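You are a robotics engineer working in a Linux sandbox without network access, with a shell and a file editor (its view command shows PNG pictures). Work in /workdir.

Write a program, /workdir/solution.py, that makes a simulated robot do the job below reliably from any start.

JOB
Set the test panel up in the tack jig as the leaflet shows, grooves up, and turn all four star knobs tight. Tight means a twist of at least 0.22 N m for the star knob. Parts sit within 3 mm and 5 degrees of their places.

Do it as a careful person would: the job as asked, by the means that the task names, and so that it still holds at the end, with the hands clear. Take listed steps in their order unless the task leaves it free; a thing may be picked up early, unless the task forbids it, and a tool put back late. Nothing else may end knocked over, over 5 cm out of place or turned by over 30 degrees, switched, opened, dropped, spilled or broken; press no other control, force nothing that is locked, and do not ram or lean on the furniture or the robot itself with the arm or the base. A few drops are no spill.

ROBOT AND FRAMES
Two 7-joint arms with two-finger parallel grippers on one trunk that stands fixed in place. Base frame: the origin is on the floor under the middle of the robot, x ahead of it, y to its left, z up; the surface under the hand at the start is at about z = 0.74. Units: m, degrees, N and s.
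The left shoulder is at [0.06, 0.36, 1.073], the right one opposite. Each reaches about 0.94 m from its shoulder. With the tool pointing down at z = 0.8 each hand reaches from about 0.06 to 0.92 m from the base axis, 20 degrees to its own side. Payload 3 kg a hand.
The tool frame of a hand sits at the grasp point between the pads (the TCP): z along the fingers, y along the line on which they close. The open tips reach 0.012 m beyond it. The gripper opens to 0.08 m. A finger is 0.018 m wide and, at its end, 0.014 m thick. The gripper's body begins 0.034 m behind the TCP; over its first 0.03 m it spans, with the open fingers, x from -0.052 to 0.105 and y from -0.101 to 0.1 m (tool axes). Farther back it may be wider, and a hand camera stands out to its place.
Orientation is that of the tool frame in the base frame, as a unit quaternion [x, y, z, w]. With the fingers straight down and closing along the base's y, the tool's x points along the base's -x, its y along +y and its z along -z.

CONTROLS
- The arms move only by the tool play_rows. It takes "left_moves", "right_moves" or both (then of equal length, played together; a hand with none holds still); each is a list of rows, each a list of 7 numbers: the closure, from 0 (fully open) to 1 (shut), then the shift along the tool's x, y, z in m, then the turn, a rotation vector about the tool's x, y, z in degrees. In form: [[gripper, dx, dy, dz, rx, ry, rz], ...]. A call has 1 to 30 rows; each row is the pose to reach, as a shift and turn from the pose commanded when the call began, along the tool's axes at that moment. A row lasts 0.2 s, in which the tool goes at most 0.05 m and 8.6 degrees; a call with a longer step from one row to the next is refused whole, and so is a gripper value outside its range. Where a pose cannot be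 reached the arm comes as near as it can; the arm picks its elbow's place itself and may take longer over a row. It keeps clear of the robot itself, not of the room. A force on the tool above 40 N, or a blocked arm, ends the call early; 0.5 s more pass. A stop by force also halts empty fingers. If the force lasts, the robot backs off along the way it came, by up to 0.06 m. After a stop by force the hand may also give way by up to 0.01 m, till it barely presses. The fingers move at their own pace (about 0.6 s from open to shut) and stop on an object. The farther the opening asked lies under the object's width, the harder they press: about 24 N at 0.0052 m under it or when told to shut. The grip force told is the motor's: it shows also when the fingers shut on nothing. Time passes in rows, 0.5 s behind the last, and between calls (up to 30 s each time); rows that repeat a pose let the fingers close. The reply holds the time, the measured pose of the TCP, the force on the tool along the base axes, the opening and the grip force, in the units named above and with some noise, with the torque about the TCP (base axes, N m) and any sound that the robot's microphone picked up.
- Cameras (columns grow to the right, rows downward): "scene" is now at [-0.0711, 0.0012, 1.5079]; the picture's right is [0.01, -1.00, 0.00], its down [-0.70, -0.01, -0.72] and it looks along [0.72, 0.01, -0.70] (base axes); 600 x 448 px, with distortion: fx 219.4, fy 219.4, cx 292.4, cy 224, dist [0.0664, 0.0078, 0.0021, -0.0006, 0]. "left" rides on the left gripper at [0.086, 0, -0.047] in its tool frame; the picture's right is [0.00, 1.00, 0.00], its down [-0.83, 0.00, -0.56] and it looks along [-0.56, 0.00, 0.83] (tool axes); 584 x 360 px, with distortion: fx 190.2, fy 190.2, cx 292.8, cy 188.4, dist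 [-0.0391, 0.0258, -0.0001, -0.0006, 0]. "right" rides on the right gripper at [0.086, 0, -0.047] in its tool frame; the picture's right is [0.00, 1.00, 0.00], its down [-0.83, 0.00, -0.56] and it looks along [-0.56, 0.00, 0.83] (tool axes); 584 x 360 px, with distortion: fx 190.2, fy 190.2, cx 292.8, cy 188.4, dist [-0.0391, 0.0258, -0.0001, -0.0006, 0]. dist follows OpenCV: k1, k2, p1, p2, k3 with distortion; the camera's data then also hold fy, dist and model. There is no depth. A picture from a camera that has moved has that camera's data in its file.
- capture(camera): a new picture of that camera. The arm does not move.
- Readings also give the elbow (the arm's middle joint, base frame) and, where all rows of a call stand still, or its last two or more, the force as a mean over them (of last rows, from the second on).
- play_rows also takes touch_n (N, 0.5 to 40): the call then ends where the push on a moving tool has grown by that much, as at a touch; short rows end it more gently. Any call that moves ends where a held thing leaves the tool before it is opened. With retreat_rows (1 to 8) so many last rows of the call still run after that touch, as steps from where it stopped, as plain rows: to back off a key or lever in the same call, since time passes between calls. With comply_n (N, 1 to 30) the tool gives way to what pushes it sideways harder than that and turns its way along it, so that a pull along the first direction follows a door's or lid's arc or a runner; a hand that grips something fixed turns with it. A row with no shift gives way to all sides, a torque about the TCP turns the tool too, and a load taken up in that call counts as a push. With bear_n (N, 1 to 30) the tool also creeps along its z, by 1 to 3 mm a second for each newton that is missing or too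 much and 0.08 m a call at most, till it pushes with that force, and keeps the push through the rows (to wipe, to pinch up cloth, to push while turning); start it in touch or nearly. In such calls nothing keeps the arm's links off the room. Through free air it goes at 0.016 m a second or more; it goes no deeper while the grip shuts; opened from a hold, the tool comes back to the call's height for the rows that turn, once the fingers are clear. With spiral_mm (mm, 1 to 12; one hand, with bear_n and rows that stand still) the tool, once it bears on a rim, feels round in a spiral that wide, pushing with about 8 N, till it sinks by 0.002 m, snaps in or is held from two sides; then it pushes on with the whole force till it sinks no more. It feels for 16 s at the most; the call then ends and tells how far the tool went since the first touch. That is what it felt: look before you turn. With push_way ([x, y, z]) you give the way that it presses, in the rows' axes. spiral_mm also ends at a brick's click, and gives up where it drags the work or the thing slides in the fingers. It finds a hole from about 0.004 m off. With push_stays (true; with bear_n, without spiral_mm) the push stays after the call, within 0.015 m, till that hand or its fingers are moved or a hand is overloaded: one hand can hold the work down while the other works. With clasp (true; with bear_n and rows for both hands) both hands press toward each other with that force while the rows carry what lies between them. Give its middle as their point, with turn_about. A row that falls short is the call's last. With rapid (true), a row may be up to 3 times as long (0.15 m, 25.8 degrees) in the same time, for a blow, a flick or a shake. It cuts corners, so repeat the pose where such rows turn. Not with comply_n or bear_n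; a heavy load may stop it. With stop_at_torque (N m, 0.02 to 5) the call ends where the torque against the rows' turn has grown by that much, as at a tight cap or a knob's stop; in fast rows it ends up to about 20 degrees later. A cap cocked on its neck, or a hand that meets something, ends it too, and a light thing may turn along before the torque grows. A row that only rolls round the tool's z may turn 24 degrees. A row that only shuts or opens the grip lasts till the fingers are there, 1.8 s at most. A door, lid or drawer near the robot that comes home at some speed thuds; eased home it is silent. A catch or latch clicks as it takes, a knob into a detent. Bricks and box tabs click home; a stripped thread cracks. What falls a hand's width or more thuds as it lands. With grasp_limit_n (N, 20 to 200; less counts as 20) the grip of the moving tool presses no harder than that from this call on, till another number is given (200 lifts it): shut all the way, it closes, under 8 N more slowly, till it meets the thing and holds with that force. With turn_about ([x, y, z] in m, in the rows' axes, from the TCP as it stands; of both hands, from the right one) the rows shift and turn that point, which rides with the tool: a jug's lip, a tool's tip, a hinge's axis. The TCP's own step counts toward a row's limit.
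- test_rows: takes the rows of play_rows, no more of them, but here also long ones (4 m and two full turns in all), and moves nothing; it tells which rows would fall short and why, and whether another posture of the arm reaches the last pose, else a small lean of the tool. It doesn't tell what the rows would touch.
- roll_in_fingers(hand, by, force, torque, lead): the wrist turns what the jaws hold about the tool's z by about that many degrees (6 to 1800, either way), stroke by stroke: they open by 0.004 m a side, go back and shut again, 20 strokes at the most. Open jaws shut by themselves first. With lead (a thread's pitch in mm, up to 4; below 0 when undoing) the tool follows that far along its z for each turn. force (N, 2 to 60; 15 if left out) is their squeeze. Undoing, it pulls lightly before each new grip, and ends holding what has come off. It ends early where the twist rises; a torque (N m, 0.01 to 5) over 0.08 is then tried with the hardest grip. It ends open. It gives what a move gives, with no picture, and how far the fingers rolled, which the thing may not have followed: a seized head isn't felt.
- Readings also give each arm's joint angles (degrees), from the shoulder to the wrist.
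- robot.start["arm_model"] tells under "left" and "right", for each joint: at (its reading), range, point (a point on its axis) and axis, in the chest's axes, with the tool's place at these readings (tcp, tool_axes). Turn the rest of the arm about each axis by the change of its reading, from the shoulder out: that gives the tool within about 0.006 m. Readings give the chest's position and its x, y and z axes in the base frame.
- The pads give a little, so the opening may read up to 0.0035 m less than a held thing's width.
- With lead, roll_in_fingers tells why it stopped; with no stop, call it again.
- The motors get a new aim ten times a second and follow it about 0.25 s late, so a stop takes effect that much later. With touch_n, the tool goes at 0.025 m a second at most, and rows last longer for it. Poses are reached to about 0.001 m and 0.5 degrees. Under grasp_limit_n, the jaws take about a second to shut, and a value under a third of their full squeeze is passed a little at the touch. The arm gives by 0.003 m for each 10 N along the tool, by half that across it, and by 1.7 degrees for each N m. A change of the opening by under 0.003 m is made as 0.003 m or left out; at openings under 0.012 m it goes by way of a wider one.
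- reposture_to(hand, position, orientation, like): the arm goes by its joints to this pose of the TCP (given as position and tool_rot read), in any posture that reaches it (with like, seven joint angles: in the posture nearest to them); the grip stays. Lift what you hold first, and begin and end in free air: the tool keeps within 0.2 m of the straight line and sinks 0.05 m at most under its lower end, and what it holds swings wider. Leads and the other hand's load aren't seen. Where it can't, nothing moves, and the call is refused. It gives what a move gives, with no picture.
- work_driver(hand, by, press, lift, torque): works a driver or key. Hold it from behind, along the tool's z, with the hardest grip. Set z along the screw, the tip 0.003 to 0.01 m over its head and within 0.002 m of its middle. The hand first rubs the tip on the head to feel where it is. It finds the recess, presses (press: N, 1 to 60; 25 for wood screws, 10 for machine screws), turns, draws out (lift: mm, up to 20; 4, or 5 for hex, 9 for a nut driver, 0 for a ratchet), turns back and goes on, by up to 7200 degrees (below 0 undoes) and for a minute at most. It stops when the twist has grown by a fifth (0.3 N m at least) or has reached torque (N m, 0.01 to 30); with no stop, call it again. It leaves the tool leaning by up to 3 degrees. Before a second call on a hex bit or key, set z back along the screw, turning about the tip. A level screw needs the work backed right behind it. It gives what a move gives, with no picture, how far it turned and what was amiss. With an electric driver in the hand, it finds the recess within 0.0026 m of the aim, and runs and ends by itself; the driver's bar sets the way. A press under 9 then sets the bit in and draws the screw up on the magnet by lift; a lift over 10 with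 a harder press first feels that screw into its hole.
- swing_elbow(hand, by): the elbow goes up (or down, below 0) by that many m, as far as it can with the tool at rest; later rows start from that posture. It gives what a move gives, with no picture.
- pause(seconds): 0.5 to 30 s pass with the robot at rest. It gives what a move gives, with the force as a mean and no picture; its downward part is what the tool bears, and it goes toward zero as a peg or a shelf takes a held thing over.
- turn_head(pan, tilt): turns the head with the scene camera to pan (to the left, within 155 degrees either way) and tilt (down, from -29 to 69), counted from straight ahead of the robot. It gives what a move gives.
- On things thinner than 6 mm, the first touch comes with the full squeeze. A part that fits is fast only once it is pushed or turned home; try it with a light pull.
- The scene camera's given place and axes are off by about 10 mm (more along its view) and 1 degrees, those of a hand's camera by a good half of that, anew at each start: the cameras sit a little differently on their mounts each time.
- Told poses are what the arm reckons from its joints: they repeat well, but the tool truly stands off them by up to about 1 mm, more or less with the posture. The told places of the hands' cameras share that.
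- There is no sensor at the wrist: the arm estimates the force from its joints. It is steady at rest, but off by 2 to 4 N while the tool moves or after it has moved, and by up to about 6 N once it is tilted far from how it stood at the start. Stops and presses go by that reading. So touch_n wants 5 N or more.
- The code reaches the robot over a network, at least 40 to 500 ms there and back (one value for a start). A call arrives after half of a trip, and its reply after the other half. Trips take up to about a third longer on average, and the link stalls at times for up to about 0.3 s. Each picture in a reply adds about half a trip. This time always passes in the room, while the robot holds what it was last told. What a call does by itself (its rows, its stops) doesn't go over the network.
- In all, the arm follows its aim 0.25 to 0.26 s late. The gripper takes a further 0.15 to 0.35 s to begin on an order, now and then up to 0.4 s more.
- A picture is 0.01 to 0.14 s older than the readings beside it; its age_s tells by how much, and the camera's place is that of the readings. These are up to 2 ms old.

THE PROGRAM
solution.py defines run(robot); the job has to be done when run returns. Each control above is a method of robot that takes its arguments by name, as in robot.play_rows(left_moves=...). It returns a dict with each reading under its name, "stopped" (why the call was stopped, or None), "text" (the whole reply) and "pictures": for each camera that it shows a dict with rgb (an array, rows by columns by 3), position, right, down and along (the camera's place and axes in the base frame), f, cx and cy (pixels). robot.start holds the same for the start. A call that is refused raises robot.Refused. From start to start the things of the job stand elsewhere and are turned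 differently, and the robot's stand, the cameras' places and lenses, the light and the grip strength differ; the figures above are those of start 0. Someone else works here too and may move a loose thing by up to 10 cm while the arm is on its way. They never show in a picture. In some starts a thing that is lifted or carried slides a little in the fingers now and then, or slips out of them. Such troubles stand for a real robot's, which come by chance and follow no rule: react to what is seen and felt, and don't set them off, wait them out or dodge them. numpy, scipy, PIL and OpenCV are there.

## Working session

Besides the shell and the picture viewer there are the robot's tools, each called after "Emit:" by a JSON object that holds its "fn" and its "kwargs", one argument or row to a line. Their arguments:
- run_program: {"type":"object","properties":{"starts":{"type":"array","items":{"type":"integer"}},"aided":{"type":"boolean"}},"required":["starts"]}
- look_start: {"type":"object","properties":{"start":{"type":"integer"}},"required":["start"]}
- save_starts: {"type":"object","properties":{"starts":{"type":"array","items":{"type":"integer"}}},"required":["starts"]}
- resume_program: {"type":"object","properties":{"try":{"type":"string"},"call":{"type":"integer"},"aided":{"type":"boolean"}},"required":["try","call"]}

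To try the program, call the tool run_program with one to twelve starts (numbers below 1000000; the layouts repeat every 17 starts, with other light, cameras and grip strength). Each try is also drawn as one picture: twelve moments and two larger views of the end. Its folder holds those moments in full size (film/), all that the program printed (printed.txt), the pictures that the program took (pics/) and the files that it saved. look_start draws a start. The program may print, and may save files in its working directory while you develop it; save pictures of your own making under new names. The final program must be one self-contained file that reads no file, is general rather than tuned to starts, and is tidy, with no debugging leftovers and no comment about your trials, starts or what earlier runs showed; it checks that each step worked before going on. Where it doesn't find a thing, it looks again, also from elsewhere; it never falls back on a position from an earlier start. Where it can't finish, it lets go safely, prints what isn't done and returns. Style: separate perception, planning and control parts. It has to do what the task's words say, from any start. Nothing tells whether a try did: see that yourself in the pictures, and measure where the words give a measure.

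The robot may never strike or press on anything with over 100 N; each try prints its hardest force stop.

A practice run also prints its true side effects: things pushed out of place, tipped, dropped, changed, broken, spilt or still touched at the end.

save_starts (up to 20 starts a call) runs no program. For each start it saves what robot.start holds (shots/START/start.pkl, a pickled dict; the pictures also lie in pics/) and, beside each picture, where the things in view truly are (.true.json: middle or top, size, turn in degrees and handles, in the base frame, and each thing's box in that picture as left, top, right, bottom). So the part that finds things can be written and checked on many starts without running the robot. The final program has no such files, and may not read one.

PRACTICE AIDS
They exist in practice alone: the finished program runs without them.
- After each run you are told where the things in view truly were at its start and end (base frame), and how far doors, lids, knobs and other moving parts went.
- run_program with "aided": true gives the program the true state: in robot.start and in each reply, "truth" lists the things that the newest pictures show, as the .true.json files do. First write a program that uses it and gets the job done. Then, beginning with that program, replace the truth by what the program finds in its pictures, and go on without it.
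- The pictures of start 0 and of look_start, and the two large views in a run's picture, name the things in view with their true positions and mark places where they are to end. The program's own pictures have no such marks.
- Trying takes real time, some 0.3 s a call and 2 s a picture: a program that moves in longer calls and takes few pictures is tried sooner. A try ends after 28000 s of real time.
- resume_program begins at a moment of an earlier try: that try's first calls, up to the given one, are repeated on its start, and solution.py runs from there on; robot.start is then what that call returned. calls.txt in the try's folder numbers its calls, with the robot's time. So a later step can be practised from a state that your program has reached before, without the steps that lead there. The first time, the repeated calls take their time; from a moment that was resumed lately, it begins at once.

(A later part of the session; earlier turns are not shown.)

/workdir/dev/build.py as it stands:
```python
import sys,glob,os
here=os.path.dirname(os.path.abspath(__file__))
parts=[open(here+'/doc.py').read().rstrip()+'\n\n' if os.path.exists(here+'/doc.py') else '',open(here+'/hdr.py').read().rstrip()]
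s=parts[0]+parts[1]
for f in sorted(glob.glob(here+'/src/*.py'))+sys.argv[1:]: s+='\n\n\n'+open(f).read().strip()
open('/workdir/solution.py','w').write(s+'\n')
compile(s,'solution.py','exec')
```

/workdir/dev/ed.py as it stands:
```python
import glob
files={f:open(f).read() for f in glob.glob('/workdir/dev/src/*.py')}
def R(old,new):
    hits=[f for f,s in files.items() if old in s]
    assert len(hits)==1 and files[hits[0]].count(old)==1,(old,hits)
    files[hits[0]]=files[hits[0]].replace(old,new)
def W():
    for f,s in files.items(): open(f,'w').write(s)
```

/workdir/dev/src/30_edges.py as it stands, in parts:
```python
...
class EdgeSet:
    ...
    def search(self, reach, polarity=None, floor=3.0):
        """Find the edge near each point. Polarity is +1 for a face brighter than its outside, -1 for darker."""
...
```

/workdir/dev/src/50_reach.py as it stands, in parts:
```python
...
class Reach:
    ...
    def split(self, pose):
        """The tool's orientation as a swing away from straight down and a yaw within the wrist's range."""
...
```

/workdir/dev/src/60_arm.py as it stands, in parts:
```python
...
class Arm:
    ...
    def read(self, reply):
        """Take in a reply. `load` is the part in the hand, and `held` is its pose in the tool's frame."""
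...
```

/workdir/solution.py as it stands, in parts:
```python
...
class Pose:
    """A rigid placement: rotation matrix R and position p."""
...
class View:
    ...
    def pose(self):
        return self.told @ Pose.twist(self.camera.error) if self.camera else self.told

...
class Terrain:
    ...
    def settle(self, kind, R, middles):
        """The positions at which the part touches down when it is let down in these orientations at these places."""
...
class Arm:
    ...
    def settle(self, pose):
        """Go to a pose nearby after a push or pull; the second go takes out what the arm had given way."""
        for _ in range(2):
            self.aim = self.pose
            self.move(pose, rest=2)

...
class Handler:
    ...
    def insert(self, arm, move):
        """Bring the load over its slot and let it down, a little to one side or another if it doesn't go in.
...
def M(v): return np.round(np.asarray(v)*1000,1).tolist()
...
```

Emit:
{"fn": "run_program", "kwargs": {
  "starts": [120,121,122,123,124,125,126,127,128,129,130,131],
  "aided": true
}}

```text
start 120: the program ran to its end; ended at 2117 s after 638 calls; force stops 0; side effects: none; picture: runs/053_start120/film.png
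truly, at the start (base frame, m): stop pin middle [0.735, -0.222, 0.77], turned -81.0 degrees; stop pin middle [0.744, -0.273, 0.77], turned -81.0 degrees; stop pin middle [0.752, -0.324, 0.77], turned -81.0 degrees; stop pin middle [0.76, -0.376, 0.77], turned -81.0 degrees; backing bar middle [0.585, 0.33, 0.747], turned -96.0 degrees; sill plank middle [0.907, 0.375, 0.759], turned -103.0 degrees; clamp bar middle [0.832, -0.289, 0.746], turned -92.0 degrees; backing bar middle [0.633, 0.34, 0.747], turned -90.0 degrees; sill plank middle [0.691, 0.313, 0.759], turned 95.0 degrees; clamp bar middle [0.901, -0.299, 0.746], turned -80.0 degrees; middle plank middle [0.768, 0.3, 0.751], turned -88.0 degrees; run-off tab middle [0.605, -0.125, 0.758], turned -100.0 degrees; run-off tab middle [0.573, -0.201, 0.758], turned -106.0 degrees; run-off tab middle [0.623, -0.238, 0.758], turned -77.0 degrees; run-off tab middle [0.595, -0.362, 0.758], turned -97.0 degrees; star knob middle [0.572, -0.071, 0.753], turned 9.0 degrees
truly, at the end (base frame, m): stop pin middle [0.839, 0.1, 0.768], turned -100.0 degrees; stop pin middle [0.671, 0.0, 0.768], turned 49.0 degrees; stop pin middle [0.839, 0.0, 0.768], turned 41.0 degrees; stop pin middle [0.671, 0.1, 0.768], turned 50.0 degrees; sill plank middle [0.802, 0.049, 0.794], turned -90.0 degrees; clamp bar middle [0.817, 0.051, 0.819], turned 90.0 degrees; sill plank middle [0.708, 0.05, 0.794], turned 90.0 degrees; clamp bar middle [0.693, 0.05, 0.819], turned -90.0 degrees; middle plank middle [0.755, 0.05, 0.786], turned 90.0 degrees; run-off tab middle [0.777, 0.146, 0.778], turned 90.0 degrees; run-off tab middle [0.733, 0.146, 0.778], turned 90.0 degrees; run-off tab middle [0.777, -0.046, 0.778], turned 90.0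 degrees; run-off tab middle [0.733, -0.046, 0.778], turned -90.0 degrees; star knob middle [0.816, 0.15, 0.838], turned -9.0 degrees; star knob middle [0.694, 0.15, 0.838], turned -73.0 degrees; star knob middle [0.816, -0.05, 0.838], turned -60.0 degrees
The panel is set up and all four knobs are tight.

start 121: the program ran to its end; ended at 2087 s after 659 calls; force stops 0; side effects: none; picture: runs/053_start121/film.png
truly, at the start (base frame, m): stop pin middle [0.765, -0.187, 0.77], turned -85.0 degrees; stop pin middle [0.77, -0.239, 0.77], turned -85.0 degrees; stop pin middle [0.774, -0.291, 0.77], turned -85.0 degrees; stop pin middle [0.778, -0.343, 0.77], turned -85.0 degrees; backing bar middle [0.583, 0.382, 0.747], turned -85.0 degrees; sill plank middle [0.931, 0.276, 0.759], turned -90.0 degrees; clamp bar middle [0.833, -0.241, 0.746], turned -91.0 degrees; backing bar middle [0.636, 0.269, 0.747], turned -100.0 degrees; sill plank middle [0.712, 0.32, 0.759], turned 92.0 degrees; clamp bar middle [0.881, -0.284, 0.746], turned -92.0 degrees; middle plank middle [0.82, 0.334, 0.751], turned -114.0 degrees; run-off tab middle [0.594, -0.13, 0.758], turned -102.0 degrees; run-off tab middle [0.575, -0.226, 0.758], turned -82.0 degrees; run-off tab middle [0.605, -0.298, 0.758], turned -101.0 degrees; run-off tab middle [0.735, -0.427, 0.758], turned -99.0 degrees; star knob middle [0.593, -0.054, 0.753], turned -26.0 degrees
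truly, at the end (base frame, m): stop pin middle [0.84, 0.1, 0.768], turned -118.0 degrees; stop pin middle [0.671, 0.0, 0.768], turned 41.0 degrees; stop pin middle [0.84, 0.0, 0.768], turned 35.0 degrees; stop pin middle [0.671, 0.1, 0.768], turned 42.0 degrees; sill plank middle [0.802, 0.05, 0.794], turned -90.0 degrees; clamp bar middle [0.817, 0.05, 0.819], turned 90.0 degrees; sill plank middle [0.707, 0.049, 0.794], turned 90.0 degrees; clamp bar middle [0.693, 0.049, 0.819], turned 90.0 degrees; middle plank middle [0.754, 0.049, 0.786], turned -90.0 degrees; run-off tab middle [0.777, 0.146, 0.778], turned 90.0 degrees; run-off tab middle [0.733, 0.146, 0.778], turned 90.0 degrees; run-off tab middle [0.777, -0.046, 0.778], turned 90.0 degrees; run-off tab middle [0.733, -0.047, 0.779], turned -90.0 degrees; star knob middle [0.816, 0.15, 0.838], turned -135.0 degrees; star knob middle [0.694, 0.15, 0.838], turned -69.0 degrees; star knob middle [0.816, -0.05, 0.838], turned -60.0 degrees
Setback: the grip missed the run-off tab
The panel is set up and all four knobs are tight.

start 122: the program ran to its end; ended at 2540 s after 787 calls; force stops 0; side effects: none; picture: runs/053_start122/film.png
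truly, at the start (base frame, m): stop pin middle [0.766, -0.166, 0.77], turned -98.0 degrees; stop pin middle [0.758, -0.217, 0.77], turned -98.0 degrees; stop pin middle [0.75, -0.268, 0.77], turned -98.0 degrees; stop pin middle [0.743, -0.32, 0.77], turned -98.0 degrees; backing bar middle [0.578, 0.382, 0.747], turned -91.0 degrees; sill plank middle [0.908, 0.366, 0.759], turned -71.0 degrees; clamp bar middle [0.837, -0.245, 0.746], turned -85.0 degrees; backing bar middle [0.626, 0.324, 0.747], turned -90.0 degrees; sill plank middle [0.684, 0.289, 0.759], turned 92.0 degrees; clamp bar middle [0.906, -0.254, 0.746], turned -81.0 degrees; middle plank middle [0.787, 0.326, 0.751], turned -94.0 degrees; run-off tab middle [0.606, -0.169, 0.758], turned -94.0 degrees; run-off tab middle [0.617, -0.237, 0.758], turned -105.0 degrees; run-off tab middle [0.605, -0.308, 0.758], turned -66.0 degrees; run-off tab middle [0.713, -0.413, 0.758], turned -66.0 degrees; star knob middle [0.661, -0.158, 0.753], turned 6.0 degrees
truly, at the end (base frame, m): stop pin middle [0.839, 0.1, 0.768], turned -133.0 degrees; stop pin middle [0.671, 0.0, 0.768], turned 19.0 degrees; stop pin middle [0.67, 0.1, 0.768], turned 28.0 degrees; stop pin middle [0.839, 0.0, 0.768], turned 21.0 degrees; sill plank middle [0.803, 0.05, 0.794], turned -90.0 degrees; clamp bar middle [0.816, 0.051, 0.819], turned -90.0 degrees; sill plank middle [0.707, 0.051, 0.794], turned 89.0 degrees; clamp bar middle [0.693, 0.05, 0.819], turned -90.0 degrees; middle plank middle [0.755, 0.051, 0.786], turned -90.0 degrees; run-off tab middle [0.777, 0.146, 0.778], turned -90.0 degrees; run-off tab middle [0.733, 0.146, 0.778], turned 90.0 degrees; run-off tab middle [0.733, -0.046, 0.778], turned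 -90.0 degrees; run-off tab middle [0.777, -0.046, 0.778], turned 90.0 degrees; star knob middle [0.816, 0.15, 0.838], turned -79.0 degrees; star knob middle [0.816, -0.05, 0.838], turned -61.0 degrees; star knob middle [0.694, -0.05, 0.838], turned 0.0 degrees
Setback: the run-off tab has slid down in the fingers
Setback: the stop pin slipped out of the fingers
Setback: the stop pin slipped out of the fingers
Setback: the stop pin slipped out of the fingers
Setback: the clamp bar slipped out of the fingers
The panel is set up and all four knobs are tight.

start 123: the program ran to its end; ended at 2065 s after 666 calls; force stops 0; side effects: none; picture: runs/053_start123/film.png
truly, at the start (base frame, m): stop pin middle [0.746, -0.221, 0.77], turned -79.0 degrees; stop pin middle [0.756, -0.272, 0.77], turned -79.0 degrees; stop pin middle [0.766, -0.323, 0.77], turned -79.0 degrees; stop pin middle [0.776, -0.374, 0.77], turned -79.0 degrees; backing bar middle [0.588, 0.227, 0.747], turned -81.0 degrees; sill plank middle [0.91, 0.359, 0.759], turned -65.0 degrees; clamp bar middle [0.833, -0.274, 0.746], turned -87.0 degrees; backing bar middle [0.639, 0.363, 0.747], turned -91.0 degrees; sill plank middle [0.702, 0.331, 0.759], turned 99.0 degrees; clamp bar middle [0.884, -0.275, 0.746], turned -89.0 degrees; middle plank middle [0.789, 0.38, 0.751], turned -87.0 degrees; run-off tab middle [0.577, -0.099, 0.758], turned -124.0 degrees; run-off tab middle [0.569, -0.157, 0.758], turned -99.0 degrees; run-off tab middle [0.578, -0.222, 0.758], turned -78.0 degrees; run-off tab middle [0.583, -0.33, 0.758], turned -68.0 degrees; star knob middle [0.69, -0.138, 0.753], turned -16.0 degrees
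truly, at the end (base frame, m): stop pin middle [0.839, 0.1, 0.768], turned -104.0 degrees; stop pin middle [0.67, 0.1, 0.768], turned 42.0 degrees; stop pin middle [0.839, 0.0, 0.768], turned 41.0 degrees; stop pin middle [0.67, 0.0, 0.768], turned 49.0 degrees; sill plank middle [0.802, 0.05, 0.794], turned -90.0 degrees; clamp bar middle [0.816, 0.05, 0.819], turned -90.0 degrees; sill plank middle [0.707, 0.049, 0.794], turned 90.0 degrees; clamp bar middle [0.693, 0.05, 0.819], turned 90.0 degrees; middle plank middle [0.755, 0.049, 0.786], turned -90.0 degrees; run-off tab middle [0.733, 0.146, 0.778], turned -90.0 degrees; run-off tab middle [0.733, -0.046, 0.778], turned -90.0 degrees; run-off tab middle [0.777, 0.146, 0.778], turned -90.0 degrees; run-off tab middle [0.777, -0.046, 0.778], turned 90.0 degrees; star knob middle [0.816, 0.15, 0.838], turned 161.0 degrees; star knob middle [0.694, 0.15, 0.838], turned -73.0 degrees; star knob middle [0.816, -0.05, 0.838], turned 0.0 degrees
Setback: the clamp bar slipped out of the fingers
The panel is set up and all four knobs are tight.

start 124: the program ran to its end; ended at 2106 s after 687 calls; force stops 0; side effects: none; picture: runs/053_start124/film.png
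truly, at the start (base frame, m): stop pin middle [0.763, -0.164, 0.77], turned -97.0 degrees; stop pin middle [0.756, -0.216, 0.77], turned -97.0 degrees; stop pin middle [0.75, -0.267, 0.77], turned -97.0 degrees; stop pin middle [0.743, -0.319, 0.77], turned -97.0 degrees; backing bar middle [0.574, 0.374, 0.747], turned -80.0 degrees; sill plank middle [0.883, 0.335, 0.759], turned -81.0 degrees; clamp bar middle [0.841, -0.236, 0.746], turned -87.0 degrees; backing bar middle [0.64, 0.369, 0.747], turned -96.0 degrees; sill plank middle [0.703, 0.34, 0.759], turned 91.0 degrees; clamp bar middle [0.913, -0.196, 0.746], turned -101.0 degrees; middle plank middle [0.783, 0.291, 0.751], turned -97.0 degrees; run-off tab middle [0.614, -0.168, 0.758], turned -74.0 degrees; run-off tab middle [0.62, -0.233, 0.758], turned -101.0 degrees; run-off tab middle [0.622, -0.285, 0.758], turned -101.0 degrees; run-off tab middle [0.692, -0.424, 0.758], turned -60.0 degrees; star knob middle [0.595, -0.108, 0.753], turned 19.0 degrees
truly, at the end (base frame, m): stop pin middle [0.839, 0.1, 0.768], turned -129.0 degrees; stop pin middle [0.67, 0.1, 0.768], turned 29.0 degrees; stop pin middle [0.67, 0.0, 0.768], turned 32.0 degrees; stop pin middle [0.839, 0.0, 0.768], turned 19.0 degrees; sill plank middle [0.802, 0.051, 0.794], turned -90.0 degrees; clamp bar middle [0.817, 0.05, 0.819], turned 90.0 degrees; sill plank middle [0.707, 0.05, 0.794], turned 90.0 degrees; clamp bar middle [0.693, 0.05, 0.819], turned -90.0 degrees; middle plank middle [0.754, 0.05, 0.786], turned 90.0 degrees; run-off tab middle [0.777, 0.146, 0.778], turned -90.0 degrees; run-off tab middle [0.733, 0.146, 0.778], turned 90.0 degrees; run-off tab middle [0.733, -0.046, 0.778], turned -90.0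 degrees; run-off tab middle [0.777, -0.046, 0.778], turned 90.0 degrees; star knob middle [0.816, 0.15, 0.838], turned -10.0 degrees; star knob middle [0.816, -0.05, 0.838], turned -60.0 degrees; star knob middle [0.694, -0.05, 0.838], turned 0.0 degrees
Setback: the sill plank slipped out of the fingers
Setback: the stop pin slipped out of the fingers
The panel is set up and all four knobs are tight.

start 125: the program ran to its end; ended at 1923 s after 608 calls; force stops 0; side effects: none; picture: runs/053_start125/film.png
truly, at the start (base frame, m): stop pin middle [0.73, -0.201, 0.77], turned -89.0 degrees; stop pin middle [0.731, -0.253, 0.77], turned -89.0 degrees; stop pin middle [0.732, -0.305, 0.77], turned -89.0 degrees; stop pin middle [0.732, -0.357, 0.77], turned -89.0 degrees; backing bar middle [0.578, 0.357, 0.747], turned -99.0 degrees; sill plank middle [0.894, 0.337, 0.759], turned -87.0 degrees; clamp bar middle [0.813, -0.282, 0.746], turned -86.0 degrees; backing bar middle [0.643, 0.375, 0.747], turned -95.0 degrees; sill plank middle [0.7, 0.336, 0.759], turned 89.0 degrees; clamp bar middle [0.917, -0.218, 0.746], turned -76.0 degrees; middle plank middle [0.801, 0.37, 0.751], turned -105.0 degrees; run-off tab middle [0.575, -0.058, 0.758], turned -93.0 degrees; run-off tab middle [0.736, -0.144, 0.758], turned -86.0 degrees; run-off tab middle [0.591, -0.203, 0.758], turned -97.0 degrees; run-off tab middle [0.578, -0.382, 0.758], turned -103.0 degrees; star knob middle [0.593, -0.114, 0.753], turned -5.0 degrees
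truly, at the end (base frame, m): stop pin middle [0.839, 0.1, 0.768], turned -113.0 degrees; stop pin middle [0.67, 0.1, 0.768], turned 35.0 degrees; stop pin middle [0.67, 0.0, 0.768], turned 46.0 degrees; stop pin middle [0.839, 0.0, 0.768], turned 36.0 degrees; sill plank middle [0.802, 0.051, 0.794], turned -91.0 degrees; clamp bar middle [0.816, 0.05, 0.819], turned -90.0 degrees; sill plank middle [0.707, 0.049, 0.794], turned 90.0 degrees; clamp bar middle [0.693, 0.05, 0.819], turned -90.0 degrees; middle plank middle [0.754, 0.049, 0.786], turned -90.0 degrees; run-off tab middle [0.733, 0.146, 0.778], turned -90.0 degrees; run-off tab middle [0.733, -0.046, 0.778], turned -90.0 degrees; run-off tab middle [0.777, 0.146, 0.778], turned -90.0 degrees; run-off tab middle [0.777, -0.046, 0.778], turned 90.0 degrees; star knob middle [0.816, 0.15, 0.838], turned -14.0 degrees; star knob middle [0.694, -0.05, 0.838], turned 0.0 degrees; star knob middle [0.694, 0.15, 0.838], turned -72.0 degrees
The panel is set up and all four knobs are tight.

start 126: the program ran to its end; ended at 2286 s after 708 calls; force stops 0; side effects: none; picture: runs/053_start126/film.png
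truly, at the start (base frame, m): stop pin middle [0.743, -0.161, 0.77], turned -85.0 degrees; stop pin middle [0.748, -0.213, 0.77], turned -85.0 degrees; stop pin middle [0.753, -0.265, 0.77], turned -85.0 degrees; stop pin middle [0.758, -0.317, 0.77], turned -85.0 degrees; backing bar middle [0.586, 0.31, 0.747], turned -96.0 degrees; sill plank middle [0.921, 0.27, 0.759], turned -86.0 degrees; clamp bar middle [0.829, -0.267, 0.746], turned -91.0 degrees; backing bar middle [0.642, 0.316, 0.747], turned -95.0 degrees; sill plank middle [0.711, 0.339, 0.759], turned 86.0 degrees; clamp bar middle [0.89, -0.145, 0.746], turned -95.0 degrees; middle plank middle [0.806, 0.362, 0.751], turned -99.0 degrees; run-off tab middle [0.576, -0.145, 0.758], turned -114.0 degrees; run-off tab middle [0.624, -0.218, 0.758], turned -95.0 degrees; run-off tab middle [0.577, -0.278, 0.758], turned -55.0 degrees; run-off tab middle [0.583, -0.375, 0.758], turned -87.0 degrees; star knob middle [0.594, -0.047, 0.753], turned -28.0 degrees
truly, at the end (base frame, m): stop pin middle [0.839, 0.1, 0.768], turned -52.0 degrees; stop pin middle [0.839, 0.0, 0.768], turned 27.0 degrees; stop pin middle [0.671, 0.0, 0.768], turned 53.0 degrees; stop pin middle [0.671, 0.1, 0.768], turned 39.0 degrees; sill plank middle [0.802, 0.05, 0.794], turned -89.0 degrees; clamp bar middle [0.817, 0.049, 0.819], turned 90.0 degrees; sill plank middle [0.707, 0.051, 0.794], turned 90.0 degrees; clamp bar middle [0.694, 0.051, 0.819], turned 90.0 degrees; middle plank middle [0.755, 0.051, 0.786], turned -89.0 degrees; run-off tab middle [0.777, 0.146, 0.778], turned 90.0 degrees; run-off tab middle [0.733, 0.146, 0.778], turned 90.0 degrees; run-off tab middle [0.777, -0.046, 0.778], turned 90.0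 degrees; run-off tab middle [0.733, -0.046, 0.778], turned -90.0 degrees; star knob middle [0.816, 0.15, 0.838], turned -170.0 degrees; star knob middle [0.694, 0.15, 0.838], turned -75.0 degrees; star knob middle [0.694, -0.05, 0.838], turned 0.0 degrees
Setback: the backing bar slipped out of the fingers
The panel is set up and all four knobs are tight.

start 127: the program ran to its end; ended at 2139 s after 706 calls; force stops 0; side effects: none; picture: runs/053_start127/film.png
truly, at the start (base frame, m): stop pin middle [0.76, -0.2, 0.77], turned -94.0 degrees; stop pin middle [0.756, -0.252, 0.77], turned -94.0 degrees; stop pin middle [0.753, -0.304, 0.77], turned -94.0 degrees; stop pin middle [0.75, -0.356, 0.77], turned -94.0 degrees; backing bar middle [0.56, 0.3, 0.747], turned -92.0 degrees; sill plank middle [0.925, 0.267, 0.759], turned -90.0 degrees; clamp bar middle [0.817, -0.24, 0.746], turned -90.0 degrees; backing bar middle [0.617, 0.292, 0.747], turned -86.0 degrees; sill plank middle [0.687, 0.365, 0.759], turned 84.0 degrees; clamp bar middle [0.915, -0.234, 0.746], turned -81.0 degrees; middle plank middle [0.815, 0.376, 0.751], turned -99.0 degrees; run-off tab middle [0.59, -0.038, 0.758], turned -92.0 degrees; run-off tab middle [0.585, -0.24, 0.758], turned -58.0 degrees; run-off tab middle [0.61, -0.294, 0.758], turned -91.0 degrees; run-off tab middle [0.616, -0.41, 0.758], turned -80.0 degrees; star knob middle [0.64, -0.153, 0.753], turned 15.0 degrees
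truly, at the end (base frame, m): stop pin middle [0.839, 0.1, 0.768], turned -111.0 degrees; stop pin middle [0.671, 0.0, 0.768], turned 34.0 degrees; stop pin middle [0.67, 0.1, 0.768], turned 32.0 degrees; stop pin middle [0.839, 0.0, 0.768], turned 32.0 degrees; sill plank middle [0.803, 0.049, 0.794], turned -90.0 degrees; clamp bar middle [0.817, 0.049, 0.819], turned 90.0 degrees; sill plank middle [0.707, 0.051, 0.794], turned 90.0 degrees; clamp bar middle [0.694, 0.05, 0.819], turned -90.0 degrees; middle plank middle [0.755, 0.051, 0.786], turned -90.0 degrees; run-off tab middle [0.777, 0.146, 0.778], turned 90.0 degrees; run-off tab middle [0.733, 0.146, 0.778], turned 90.0 degrees; run-off tab middle [0.733, -0.046, 0.778], turned -90.0 degrees; run-off tab middle [0.777, -0.046, 0.778], turned 90.0 degrees; star knob middle [0.816, 0.15, 0.838], turned 40.0 degrees; star knob middle [0.694, -0.05, 0.838], turned 0.0 degrees; star knob middle [0.694, 0.15, 0.838], turned -72.0 degrees
Setback: the stop pin isn't where it was
Setback: the clamp bar isn't where it was
The panel is set up and all four knobs are tight.

start 128: the program ran to its end; ended at 2115 s after 675 calls; force stops 0; side effects: none; picture: runs/053_start128/film.png
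truly, at the start (base frame, m): stop pin middle [0.739, -0.194, 0.77], turned -81.0 degrees; stop pin middle [0.747, -0.245, 0.77], turned -81.0 degrees; stop pin middle [0.754, -0.297, 0.77], turned -81.0 degrees; stop pin middle [0.762, -0.348, 0.77], turned -81.0 degrees; backing bar middle [0.557, 0.351, 0.747], turned -89.0 degrees; sill plank middle [0.898, 0.295, 0.759], turned -104.0 degrees; clamp bar middle [0.835, -0.262, 0.746], turned -90.0 degrees; backing bar middle [0.612, 0.297, 0.747], turned -91.0 degrees; sill plank middle [0.702, 0.368, 0.759], turned 97.0 degrees; clamp bar middle [0.912, -0.148, 0.746], turned -100.0 degrees; middle plank middle [0.794, 0.308, 0.751], turned -89.0 degrees; run-off tab middle [0.617, -0.15, 0.758], turned -93.0 degrees; run-off tab middle [0.567, -0.173, 0.758], turned -72.0 degrees; run-off tab middle [0.574, -0.286, 0.758], turned -62.0 degrees; run-off tab middle [0.607, -0.4, 0.758], turned -68.0 degrees; star knob middle [0.678, -0.166, 0.753], turned 6.0 degrees
truly, at the end (base frame, m): stop pin middle [0.839, 0.1, 0.768], turned -101.0 degrees; stop pin middle [0.671, 0.0, 0.768], turned 52.0 degrees; stop pin middle [0.671, 0.1, 0.768], turned 50.0 degrees; stop pin middle [0.84, 0.0, 0.768], turned 45.0 degrees; sill plank middle [0.803, 0.049, 0.794], turned -90.0 degrees; clamp bar middle [0.816, 0.049, 0.819], turned 90.0 degrees; sill plank middle [0.708, 0.05, 0.794], turned 90.0 degrees; clamp bar middle [0.693, 0.05, 0.819], turned -90.0 degrees; middle plank middle [0.756, 0.05, 0.786], turned -90.0 degrees; run-off tab middle [0.733, 0.146, 0.778], turned 90.0 degrees; run-off tab middle [0.777, 0.145, 0.778], turned -91.0 degrees; run-off tab middle [0.733, -0.046, 0.778], turned -90.0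 degrees; run-off tab middle [0.777, -0.046, 0.778], turned 90.0 degrees; star knob middle [0.816, 0.15, 0.838], turned -82.0 degrees; star knob middle [0.694, 0.15, 0.838], turned -68.0 degrees; star knob middle [0.694, -0.05, 0.838], turned 1.0 degrees
Setback: the run-off tab slipped out of the fingers
The panel is set up and all four knobs are tight.

start 129: the program ran to its end; ended at 2049 s after 666 calls; force stops 0; side effects: none; picture: runs/053_start129/film.png
truly, at the start (base frame, m): stop pin middle [0.771, -0.146, 0.77], turned -94.0 degrees; stop pin middle [0.767, -0.197, 0.77], turned -94.0 degrees; stop pin middle [0.763, -0.249, 0.77], turned -94.0 degrees; stop pin middle [0.759, -0.301, 0.77], turned -94.0 degrees; backing bar middle [0.58, 0.323, 0.747], turned -100.0 degrees; sill plank middle [0.898, 0.308, 0.759], turned -84.0 degrees; clamp bar middle [0.821, -0.275, 0.746], turned -90.0 degrees; backing bar middle [0.646, 0.388, 0.747], turned -93.0 degrees; sill plank middle [0.712, 0.319, 0.759], turned 86.0 degrees; clamp bar middle [0.91, -0.193, 0.746], turned -86.0 degrees; middle plank middle [0.801, 0.306, 0.751], turned -80.0 degrees; run-off tab middle [0.583, -0.062, 0.758], turned -121.0 degrees; run-off tab middle [0.621, -0.225, 0.758], turned -78.0 degrees; run-off tab middle [0.595, -0.28, 0.758], turned -93.0 degrees; run-off tab middle [0.616, -0.365, 0.758], turned -55.0 degrees; star knob middle [0.657, -0.155, 0.753], turned -29.0 degrees
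truly, at the end (base frame, m): stop pin middle [0.839, 0.1, 0.768], turned -130.0 degrees; stop pin middle [0.67, 0.0, 0.768], turned 31.0 degrees; stop pin middle [0.839, 0.0, 0.768], turned 11.0 degrees; stop pin middle [0.671, 0.1, 0.768], turned 31.0 degrees; sill plank middle [0.802, 0.051, 0.794], turned -90.0 degrees; clamp bar middle [0.816, 0.051, 0.819], turned -90.0 degrees; sill plank middle [0.707, 0.05, 0.794], turned 90.0 degrees; clamp bar middle [0.693, 0.05, 0.819], turned -90.0 degrees; middle plank middle [0.754, 0.051, 0.786], turned -90.0 degrees; run-off tab middle [0.777, 0.146, 0.778], turned 90.0 degrees; run-off tab middle [0.733, 0.146, 0.778], turned 90.0 degrees; run-off tab middle [0.733, -0.045, 0.778], turned -90.0 degrees; run-off tab middle [0.777, -0.045, 0.778], turned 90.0 degrees; star knob middle [0.816, 0.15, 0.838], turned -75.0 degrees; star knob middle [0.694, 0.15, 0.838], turned -72.0 degrees; star knob middle [0.816, -0.05, 0.838], turned 0.0 degrees
Setback: the star knob slipped out of the fingers
The panel is set up and all four knobs are tight.

start 130: the program ran to its end; ended at 2129 s after 678 calls; force stops 0; side effects: none; picture: runs/053_start130/film.png
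truly, at the start (base frame, m): stop pin middle [0.775, -0.152, 0.77], turned -104.0 degrees; stop pin middle [0.763, -0.202, 0.77], turned -104.0 degrees; stop pin middle [0.75, -0.253, 0.77], turned -104.0 degrees; stop pin middle [0.738, -0.303, 0.77], turned -104.0 degrees; backing bar middle [0.56, 0.29, 0.747], turned -92.0 degrees; sill plank middle [0.902, 0.379, 0.759], turned -109.0 degrees; clamp bar middle [0.839, -0.238, 0.746], turned -92.0 degrees; backing bar middle [0.608, 0.382, 0.747], turned -96.0 degrees; sill plank middle [0.69, 0.371, 0.759], turned 89.0 degrees; clamp bar middle [0.91, -0.214, 0.746], turned -93.0 degrees; middle plank middle [0.779, 0.324, 0.751], turned -82.0 degrees; run-off tab middle [0.573, -0.167, 0.758], turned -73.0 degrees; run-off tab middle [0.587, -0.221, 0.758], turned -81.0 degrees; run-off tab middle [0.588, -0.31, 0.758], turned -75.0 degrees; run-off tab middle [0.637, -0.414, 0.758], turned -104.0 degrees; star knob middle [0.637, -0.16, 0.753], turned -16.0 degrees
truly, at the end (base frame, m): stop pin middle [0.84, 0.1, 0.768], turned -142.0 degrees; stop pin middle [0.671, 0.0, 0.768], turned 21.0 degrees; stop pin middle [0.671, 0.1, 0.768], turned 19.0 degrees; stop pin middle [0.839, 0.0, 0.768], turned 11.0 degrees; sill plank middle [0.802, 0.05, 0.794], turned -90.0 degrees; clamp bar middle [0.817, 0.05, 0.819], turned 90.0 degrees; sill plank middle [0.708, 0.05, 0.794], turned 90.0 degrees; clamp bar middle [0.693, 0.049, 0.819], turned 90.0 degrees; middle plank middle [0.755, 0.05, 0.786], turned -90.0 degrees; run-off tab middle [0.777, 0.146, 0.778], turned -90.0 degrees; run-off tab middle [0.733, 0.146, 0.778], turned 89.0 degrees; run-off tab middle [0.777, -0.046, 0.778], turned 90.0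 degrees; run-off tab middle [0.733, -0.045, 0.778], turned -90.0 degrees; star knob middle [0.694, 0.15, 0.838], turned -84.0 degrees; star knob middle [0.816, 0.15, 0.838], turned -21.0 degrees; star knob middle [0.694, -0.05, 0.838], turned 0.0 degrees
The panel is set up and all four knobs are tight.

start 131: the program ran to its end; ended at 2320 s after 704 calls; force stops 0; side effects: none; picture: runs/053_start131/film.png
truly, at the start (base frame, m): stop pin middle [0.78, -0.159, 0.77], turned -91.0 degrees; stop pin middle [0.778, -0.211, 0.77], turned -91.0 degrees; stop pin middle [0.777, -0.263, 0.77], turned -91.0 degrees; stop pin middle [0.776, -0.315, 0.77], turned -91.0 degrees; backing bar middle [0.574, 0.252, 0.747], turned -94.0 degrees; sill plank middle [0.897, 0.347, 0.759], turned -91.0 degrees; clamp bar middle [0.843, -0.241, 0.746], turned -90.0 degrees; backing bar middle [0.64, 0.348, 0.747], turned -91.0 degrees; sill plank middle [0.714, 0.289, 0.759], turned 95.0 degrees; clamp bar middle [0.91, -0.205, 0.746], turned -83.0 degrees; middle plank middle [0.81, 0.316, 0.751], turned -82.0 degrees; run-off tab middle [0.578, -0.062, 0.758], turned -72.0 degrees; run-off tab middle [0.583, -0.165, 0.758], turned -112.0 degrees; run-off tab middle [0.598, -0.248, 0.758], turned -88.0 degrees; run-off tab middle [0.623, -0.355, 0.758], turned -79.0 degrees; star knob middle [0.681, -0.135, 0.753], turned 21.0 degrees
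truly, at the end (base frame, m): stop pin middle [0.84, 0.1, 0.768], turned -122.0 degrees; stop pin middle [0.67, 0.0, 0.768], turned 35.0 degrees; stop pin middle [0.67, 0.1, 0.768], turned 29.0 degrees; stop pin middle [0.839, 0.0, 0.768], turned 13.0 degrees; sill plank middle [0.802, 0.05, 0.794], turned -91.0 degrees; clamp bar middle [0.816, 0.05, 0.819], turned -90.0 degrees; sill plank middle [0.707, 0.049, 0.794], turned 90.0 degrees; clamp bar middle [0.694, 0.05, 0.819], turned -90.0 degrees; middle plank middle [0.755, 0.05, 0.786], turned -90.0 degrees; run-off tab middle [0.777, 0.146, 0.778], turned -90.0 degrees; run-off tab middle [0.733, 0.145, 0.778], turned -90.0 degrees; run-off tab middle [0.733, -0.046, 0.778], turned -90.0 degrees; run-off tab middle [0.777, -0.046, 0.778], turned 90.0 degrees; star knob middle [0.816, 0.15, 0.838], turned -15.0 degrees; star knob middle [0.694, 0.15, 0.838], turned -68.0 degrees; star knob middle [0.816, -0.05, 0.838], turned -60.0 degrees
Setback: the run-off tab slipped out of the fingers
The panel is set up and all four knobs are tight.
```

```bash
cd /workdir/runs; python - <<'EOF'
import glob,re,numpy as np
T=[];P=[];O=[];Rr=[]
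for f in sorted(glob.glob('053_*/notes.txt')):
    L=open(f).read().split('\n')
    for i,l in enumerate(L):
        if 'FIT' in l: cur=l
        m=re.match(r'\[(\d+)\]   turned (\[.*?\]) (\[.*?\]) \[(.*?)\] ([\d.]+) ?(.*)',l)
        if m:
            t=eval(m[2]); op=float(m[5]); p=re.match(r'\[\d+\]   pull (\S+) \[(.*?)\] ([\d.]+) ?(.*)',L[i+1]); o=eval(re.search(r'open (\[.*?\])',L[i+2])[1])
            rolls=[x for x in L[i+3:i+9] if ' roll ' in x]
            d=[eval(re.search(r'(\[[^\[]*\])$',x)[1]) for x in rolls]
            T.append(t+[op*1000]);P.append([float(p[1]),float(p[2].split()[2])]);O.append(o);Rr.append(d[0])
            if np.abs(t).max()>3 or op>0.0355 or len(rolls)!=2 or np.abs(np.array(d)[:,:2]).max()>3.5 or m[6]: print(f[:12],cur[:70],'\n  ','\n   '.join(x[:110] for x in [l,L[i+1],L[i+2]]+rolls))
for n,a in (('turned',T),('pull',P),('open',O),('roll',Rr)):
    a=np.array(a); print(n,len(a),a.mean(0).round(1),a.std(0).round(1),a.min(0),a.max(0))
EOF
grep -c "turned" 053_*/notes.txt | tr '\n' ' '; grep -h "felt" 053_*/notes.txt | head
```

```text
053_start121 [417] FIT the far right star knob right 0.7 [-0.5, 0.0, 26.1] lean -8  
   [429]   turned [1.7, 2.3, 1.3] [1.2, -0.8, -0.6] [7.  8.1 7.2] 0.0343 
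   [430]   pull 0.0 [11.9 10.4 -6.4] 0.0343 
   [433]   open [-0.5, -0.3, 0.1] [-0.6  1.4 -0.8]
   [434]   roll 930  [2.1, 4.6, -0.7]
   [436]   roll 1800  [2.1, 4.3, -3.8]
053_start121 [440] FIT the near right star knob right 0.0 [0.0, 0.0, 25.0] lean 0 t 
   [451]   turned [-0.1, -0.2, 0.1] [0.0, -0.2, 0.1] [-4.  -1.4  6.6] 0.0339 
   [452]   pull 0.0 [ 2.7  1.9 -9.3] 0.0339 
   [455]   open [-0.4, 0.2, 0.3] [0.1 0.5 0.5]
   [456]   roll 1010  [0.5, -0.9, -2.7]
   [458]   roll 1800  [0.4, -0.6, -4.8]
   [485]   roll 358 the twist at the wrist rose to the torqu [0.4, -0.5, -1.2]
053_start122 [465] FIT the far left star knob left 0.3 [-0.5, 0.0, 26.1] lean -8 t= 
   [484]   turned [1.7, 2.3, 1.3] [0.6, 0.1, -0.3] [14.1 -3.5  6.4] 0.0341 
   [485]   pull 0.0 [ 8.9 -1.7 -4.2] 0.0341 stopped in row 8 (left hand): 
   [488]   open [0.3, 0.4, 0.1] [2.2 1.7 0.5]
   [489]   roll 1010  [3.3, -0.3, -2.0]
   [491]   roll 1800  [4.4, -0.1, -4.6]
053_start122 [526] FIT the far right star knob right 0.7 [-0.5, 0.0, 26.1] lean -8  
   [537]   turned [1.2, 1.9, 1.1] [1.2, -0.8, -0.4] [10.8  8.6  7.8] 0.0341 
   [538]   pull 0.0 [14.5 10.8 -4.4] 0.0341 
   [541]   open [-1.0, -0.4, -0.3] [-0.1  0.9  0.7]
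   [542]   roll 930  [2.4, 3.6, -1.1]
   [544]   roll 1800  [2.5, 2.9, -3.4]
053_start123 [417] FIT the far right star knob right 0.7 [-0.5, 0.0, 26.1] lean -8  
   [428]   turned [1.3, 1.8, 1.2] [0.7, 0.1, 0.0] [5.7 6.6 7.8] 0.0343 
   [429]   pull 0.0 [2.6 4.2 1.1] 0.0342 stopped in row 7 (right hand):
   [432]   open [-0.4, -0.1, -0.2] [0.1 0.5 1.3]
   [433]   roll 930  [2.0, 4.7, 0.6]
   [435]   roll 1800  [1.2, 4.3, -4.2]
053_start123 [439] FIT the near right star knob right 0.0 [0.0, 0.0, 25.0] lean 0 t 
   [450]   turned [-0.1, -0.2, 0.1] [0.2, -0.2, -0.2] [-2.3  1.4  6.8] 0.0338 
   [451]   pull 0.0 [ 4.5  5.1 -9.1] 0.0338 
   [454]   open [-0.2, -0.7, -0.0] [-1.5 -1.6  0.8]
   [455]   roll 1010  [0.1, 0.1, -2.2]
   [457]   roll 1800  [0.3, 0.4, -6.8]
   [484]   roll 359 the twist at the wrist rose to the torqu [-0.2, -0.2, -1.1]
053_start125 [396] FIT the near right star knob right 0.0 [0.0, 0.0, 25.0] lean 0 t 
   [407]   turned [0.1, 0.4, 0.2] [0.2, -0.0, -0.5] [-1.8 -1.8  6.2] 0.0338 
   [408]   pull 0.1 [  4.6   1.7 -10. ] 0.0338 
   [411]   open [0.4, 0.1, 0.6] [-1.1 -1.2  2.6]
   [412]   roll 1010  [0.1, 0.5, -3.3]
   [414]   roll 1800  [-0.7, 0.4, -6.3]
   [441]   roll 359 the twist at the wrist rose to the torqu [-0.1, 0.9, -1.2]
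053_start127 [422] FIT the far right star knob right 0.8 [-0.5, 0.0, 26.1] lean -8  
   [433]   turned [1.3, 1.8, 1.0] [0.4, -0.6, -0.6] [8.1 3.9 4.4] 0.0342 
   [434]   pull -0.1 [ 7.8  5.1 -1.8] 0.0342 stopped in row 6 (right hand):
   [437]   open [0.3, -0.2, -0.7] [-0.7 -0.8  1.2]
   [438]   roll 940  [1.2, 3.5, 0.8]
   [440]   roll 1800  [0.8, 4.6, -4.0]
053_start127 [451] FIT the near right star knob right 0.0 [0.0, 0.0, 25.0] lean 0 t 
   [462]   turned [-0.2, -0.6, -0.2] [0.0, -0.1, -0.0] [-3.4 -1.8  7.2] 0.0338 
   [463]   pull 0.1 [ 3.1  1.8 -9.1] 0.0338 
   [466]   open [0.2, 0.6, 0.2] [-1.3 -1.2  1.5]
   [467]   roll 1010  [-0.8, -1.0, -1.8]
   [469]   roll 1800  [-0.3, -1.2, -5.2]
   [496]   roll 359 the twist at the wrist rose to the torqu [-0.3, -0.4, -1.6]
053_start128 [364] FIT the far left star knob left 0.8 [-0.5, 0.0, 26.1] lean -8 t= 
   [376]   turned [0.9, 1.3, 1.4] [0.9, -0.4, -0.6] [ 7.7 -2.8  6.1] 0.0344 
   [377]   pull 0.1 [ 2.5 -2.1 -2.7] 0.0344 stopped in row 8 (left hand): 
   [380]   open [0.2, -0.8, -0.3] [-0.5 -0.5 -2.6]
   [381]   roll 1010  [1.6, 1.8, -1.3]
   [383]   roll 1620  [2.2, 0.9, -4.2]
   [385]   roll 1800  [3.6, 2.9, -5.7]
053_start128 [413] FIT the far right star knob right 0.7 [-0.5, 0.0, 26.1] lean -8  
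   [424]   turned [1.1, 1.8, 1.2] [1.0, -0.5, -0.0] [9.  6.8 6.6] 0.0344 
   [425]   pull -0.1 [14.4  6.7 -4.9] 0.0344 stopped in row 6 (right hand):
   [428]   open [0.4, -0.0, 0.2] [ 1.2  1.5 -0.5]
   [429]   roll 940  [0.1, 3.7, -0.8]
   [431]   roll 1800  [0.8, 3.1, -4.7]
053_start128 [435] FIT the near right star knob right 0.0 [0.0, 0.0, 25.0] lean 0 t 
   [446]   turned [-0.3, -0.7, 0.2] [-0.1, 0.1, 0.6] [ 2.2 -0.4  6.7] 0.0338 
   [447]   pull -0.1 [ 8.8  3.4 -7.8] 0.0338 
   [450]   open [0.4, -0.6, -0.2] [ 0.8 -0.2 -1.1]
   [451]   roll 1010  [-1.0, -0.8, -3.3]
   [453]   roll 1800  [-0.4, -0.2, -6.7]
   [480]   roll 329 the twist at the wrist rose to the torqu [0.7, 1.6, -0.2]
053_start129 [332] FIT the far left star knob left 0.3 [-0.5, 0.0, 26.1] lean -8 t= 
   [351]   turned [1.7, 2.9, 1.5] [0.3, -0.2, -0.2] [ 8.8 -2.   5.4] 0.0348 
   [352]   pull -0.1 [12.7 -3.6 -3.3] 0.0348 stopped in row 7 (left hand): 
   [355]   open [-0.5, 0.2, 0.5] [2.2 0.2 1.7]
   [356]   roll 1010  [2.7, -0.7, -4.3]
   [358]   roll 1800  [3.9, -1.8, -4.4]
053_start129 [392] FIT the far right star knob right 0.7 [-0.5, 0.0, 26.1] lean -8  
   [404]   turned [1.0, 1.3, 1.4] [0.4, -0.3, -0.1] [6.9 2.7 7.8] 0.0348 
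   [405]   pull 0.0 [ 6.8  4.  -1. ] 0.0348 stopped in row 6 (right hand):
   [408]   open [-0.4, -0.6, 0.6] [-0.3  0.4  0.2]
   [409]   roll 940  [1.7, 4.0, -0.4]
   [411]   roll 1800  [2.9, 3.3, -4.4]
053_start129 [431] FIT the near right star knob right 0.0 [0.0, 0.0, 25.0] lean 0 t 
   [442]   turned [-0.5, -1.1, 0.2] [-0.0, 0.2, 0.2] [-3.8 -2.5  6.9] 0.0337 
   [443]   pull 0.0 [  2.9   0.  -10.3] 0.0337 
   [446]   open [-0.6, -0.1, 0.3] [-0.6  0.8  0.4]
   [447]   roll 1010  [0.6, -1.0, -2.2]
   [449]   roll 1800  [0.6, -1.0, -6.5]
   [484]   roll 359 the twist at the wrist rose to the torqu [-0.1, -0.2, -1.2]
053_start131 [381] FIT the far left star knob left 1.0 [0.5, 0.0, 26.1] lean 8 t=10 
   [394]   turned [-2.4, -3.3, 3.9] [-0.5, 0.5, -0.1] [-15.7   9.6   9.4] 0.0347 
   [395]   pull 0.0 [-5.8  5.7 -4.6] 0.0347 
   [398]   open [0.6, -0.1, -0.1] [1.2 0.3 0. ]
   [399]   roll 950  [-2.5, 3.7, -2.9]
   [401]   roll 1800  [-2.7, 3.1, -4.8]
053_start131 [405] FIT the near left star knob right 0.6 [-0.5, 0.0, 26.1] lean -8  
   [425]   turned [1.4, 2.6, 1.6] [0.6, -0.3, -0.5] [-3.7  0.6  6.7] 0.0346 
   [426]   pull -0.1 [ 4.9 10.3 -9.5] 0.0347 
   [429]   open [0.2, -0.3, -0.3] [ 1.6 -0.6  0.2]
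   [430]   roll 980  [-1.9, 3.6, -0.9]
   [432]   roll 1800  [-1.0, 2.6, -4.2]
turned 48 [ 0.5  0.8  0.9 34.2] [0.8 1.3 0.7 0.3] [-2.4 -3.3 -0.2 33.7] [ 1.7  2.9  3.9 34.8]
pull 48 [ 0.  -5.3] [0.1 4.1] [ -0.1 -11. ] [0.1 4.1]
open 48 [ 0.  -0.   0.1] [0.4 0.3 0.3] [-1.  -0.8 -0.9] [0.8 0.6 0.7]
roll 48 [ 0.2  1.4 -1.6] [1.6 1.7 1.7] [-2.9 -1.7 -4.3] [3.3 4.7 4.8]
053_start120/notes.txt:4 053_start121/notes.txt:4 053_start122/notes.txt:4 053_start123/notes.txt:4 053_start124/notes.txt:4 053_start125/notes.txt:4 053_start126/notes.txt:4 053_start127/notes.txt:4 053_start128/notes.txt:4 053_start129/notes.txt:4 053_start130/notes.txt:4 053_start131/notes.txt:4 [479]   felt 2.3
[374]   felt -0.2
[346]   felt 0.5
[363]   felt -0.3
[420]   felt 1.4
[471]   felt 1.5
```

```bash
cd /workdir/dev; cat > /tmp/e2.py <<'EOF'
import sys; sys.path.insert(0,'/workdir/dev')
from ed import *
R("arm.settle(turns[-1])","arm.settle(Pose(start.p, turns[-1].R))")
R("M(arm.pose.p - turns[-1].p)","M(arm.pose.p - start.p)")
W()
EOF
python /tmp/e2.py; python final.py && cp /workdir/solution.py old/final_cand2.py; cp -r src old/src_cand2; sed -n 1,32p /workdir/solution.py; diff old/final_040.py /workdir/solution.py; grep -n "note(\|open(\|pickle\|truth" /workdir/solution.py
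```

```text
undefined []
unused in plate_edges {'facing_lower'}
unused in top_edges {'facing_lower'}
unused attrs set()
2844 lines; longest 120 over 130: 0
"""Sets the test panel up in the tack jig and turns its four star knobs tight.

The leaflet's steps are: two backing bars, four run-off tabs, the middle plank, two sill planks, four stop pins,
two clamp bars and four star knobs.

Perception finds the jig and the parts by fitting solid models to the pictures of the hands' cameras.
Planning keeps a record of what is where and works out one move at a time from it: a part into its slot, a part
drawn within reach or passed on to the other arm, or a fallen part set upright.
Control carries each move out and checks it by sight and touch; after a failed check the part is looked for again.
"""

import itertools
from collections import Counter
from contextlib import contextmanager, suppress
from dataclasses import dataclass, replace
from functools import cached_property, lru_cache

import cv2
import numpy as np
from scipy.ndimage import minimum_filter1d
from scipy.spatial import ConvexHull
from scipy.spatial.transform import Rotation


# ======================================================================
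# Geometry: poses, cameras and solid models
# ======================================================================

UP = np.array([0.0, 0.0, 1.0])


def unit(v):
827,828c827,828
< def is_in_sight(thing, views, others):
<     """Whether at least two pictures show most of the thing's top from close by."""
---
> def is_in_sight(thing, views, others, least=0.6):
>     """Whether at least two pictures show this share of the thing's top from close by."""
832c832
<     return sum(share > 0.6 for share in shares) >= 2
---
>     return sum(share > least for share in shares) >= 2
1213,1214c1213,1218
<     """A part that plainly sits at or on one of these places in the jig, or None. Only a plank may be some way off."""
<     places = [place for place in places if is_in_sight(Thing(kind, place), views, others)]
---
>     """A part that plainly sits at or on one of these places in the jig, or None.
> 
>     Only a plank can sit level some way off its place, and a sill plank may be half hidden by its clamp bar.
>     """
>     least = 0.4 if kind is SILL else 0.6
>     places = [place for place in places if is_in_sight(Thing(kind, place), views, others, least)]
1424c1428
<         *(Slot(KNOB, Pose((a * STUD_X, b * STUD_Y, 0.065)), 0.010, where) for a, b, where in corners),
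---
>         *(Slot(KNOB, Pose((a * STUD_X, b * STUD_Y, 0.065)), 0.011, where) for a, b, where in corners),
2179a2184,2189
>     def settle(self, pose):
>         """Go to a pose nearby after a push or pull; the second go takes out what the arm had given way."""
>         for _ in range(2):
>             self.aim = self.pose
>             self.move(pose, rest=2)
> 
2392c2402,2403
<         """Check the fitted parts round this spot of the jig."""
---
>         """Check the fitted parts round this spot of the jig, once whatever might lie on them has been found."""
>         self.search()
2577c2588
<             way += arm.reach.between(way[-1], way[0].shifted(shift), 0.01)
---
>             way += arm.reach.between(way[-1], way[0].shifted(shift), 0.006)
2606c2617,2618
<         A sill plank comes down outside its place and is then slid against the middle plank.
---
>         A sill plank comes down outside its place and is then slid against the middle plank. A knob that stops short
>         may only have slid down in the fingers, so it gets a second try at the same spot.
2619,2620c2631,2632
<         nudge = np.zeros(3)
<         for attempt, usual_nudge in enumerate(NUDGES):
---
>         nudge = NUDGES[0]
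>         for attempt, usual_nudge in enumerate([nudge, *NUDGES] if slot.kind is KNOB else NUDGES):
2680,2696c2692,2703
<         """Screw the knob that is held on its stud's tip most of the way down, and try it with a light pull."""
<         start, arm.load = arm.pose, None
<         for _ in range(3):
<             self.spin(arm, 1800)
<             arm.set_opening(0.0)
<             if arm.opening < 0.025:
<                 arm.let_go(0.05)
<                 raise Setback("the star knob came off its stud")
<             low = arm.aim
<             arm.move(low.raised(0.006), step=0.002, touch_n=10, free=False)
<             rise = arm.pose.p[2] - low.p[2]
<             if rise < 0.004:
<                 arm.move(low, step=0.002, free=False)
<                 return
<             arm.lower(low, 10, 0.0)
<             arm.set_opening(0.046)
<             arm.move(Pose(start.p, arm.aim.R))
---
>         """Turn the knob on its stud's tip under a light push, try it with a pull, and screw it most of the way down."""
>         start, hub = arm.pose, arm.load.pose.p
>         turns = [start.turned(start.R[:, 2], angle, hub) for angle in range(0, 49, 4)]
>         arm.press([pose.raised(-0.002) for pose in turns[:1] * 3 + turns + turns[-1:]], 7)
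>         low = arm.aim
>         arm.move(low.raised(0.009), step=0.002, touch_n=15, free=False)
>         if arm.pose.p[2] - low.p[2] > 0.003:
>             raise Setback("the star knob's thread didn't take")
>         arm.load = None
>         arm.set_opening(0.046)
>         arm.settle(Pose(start.p, turns[-1].R))
>         self.spin(arm, 1800)
```

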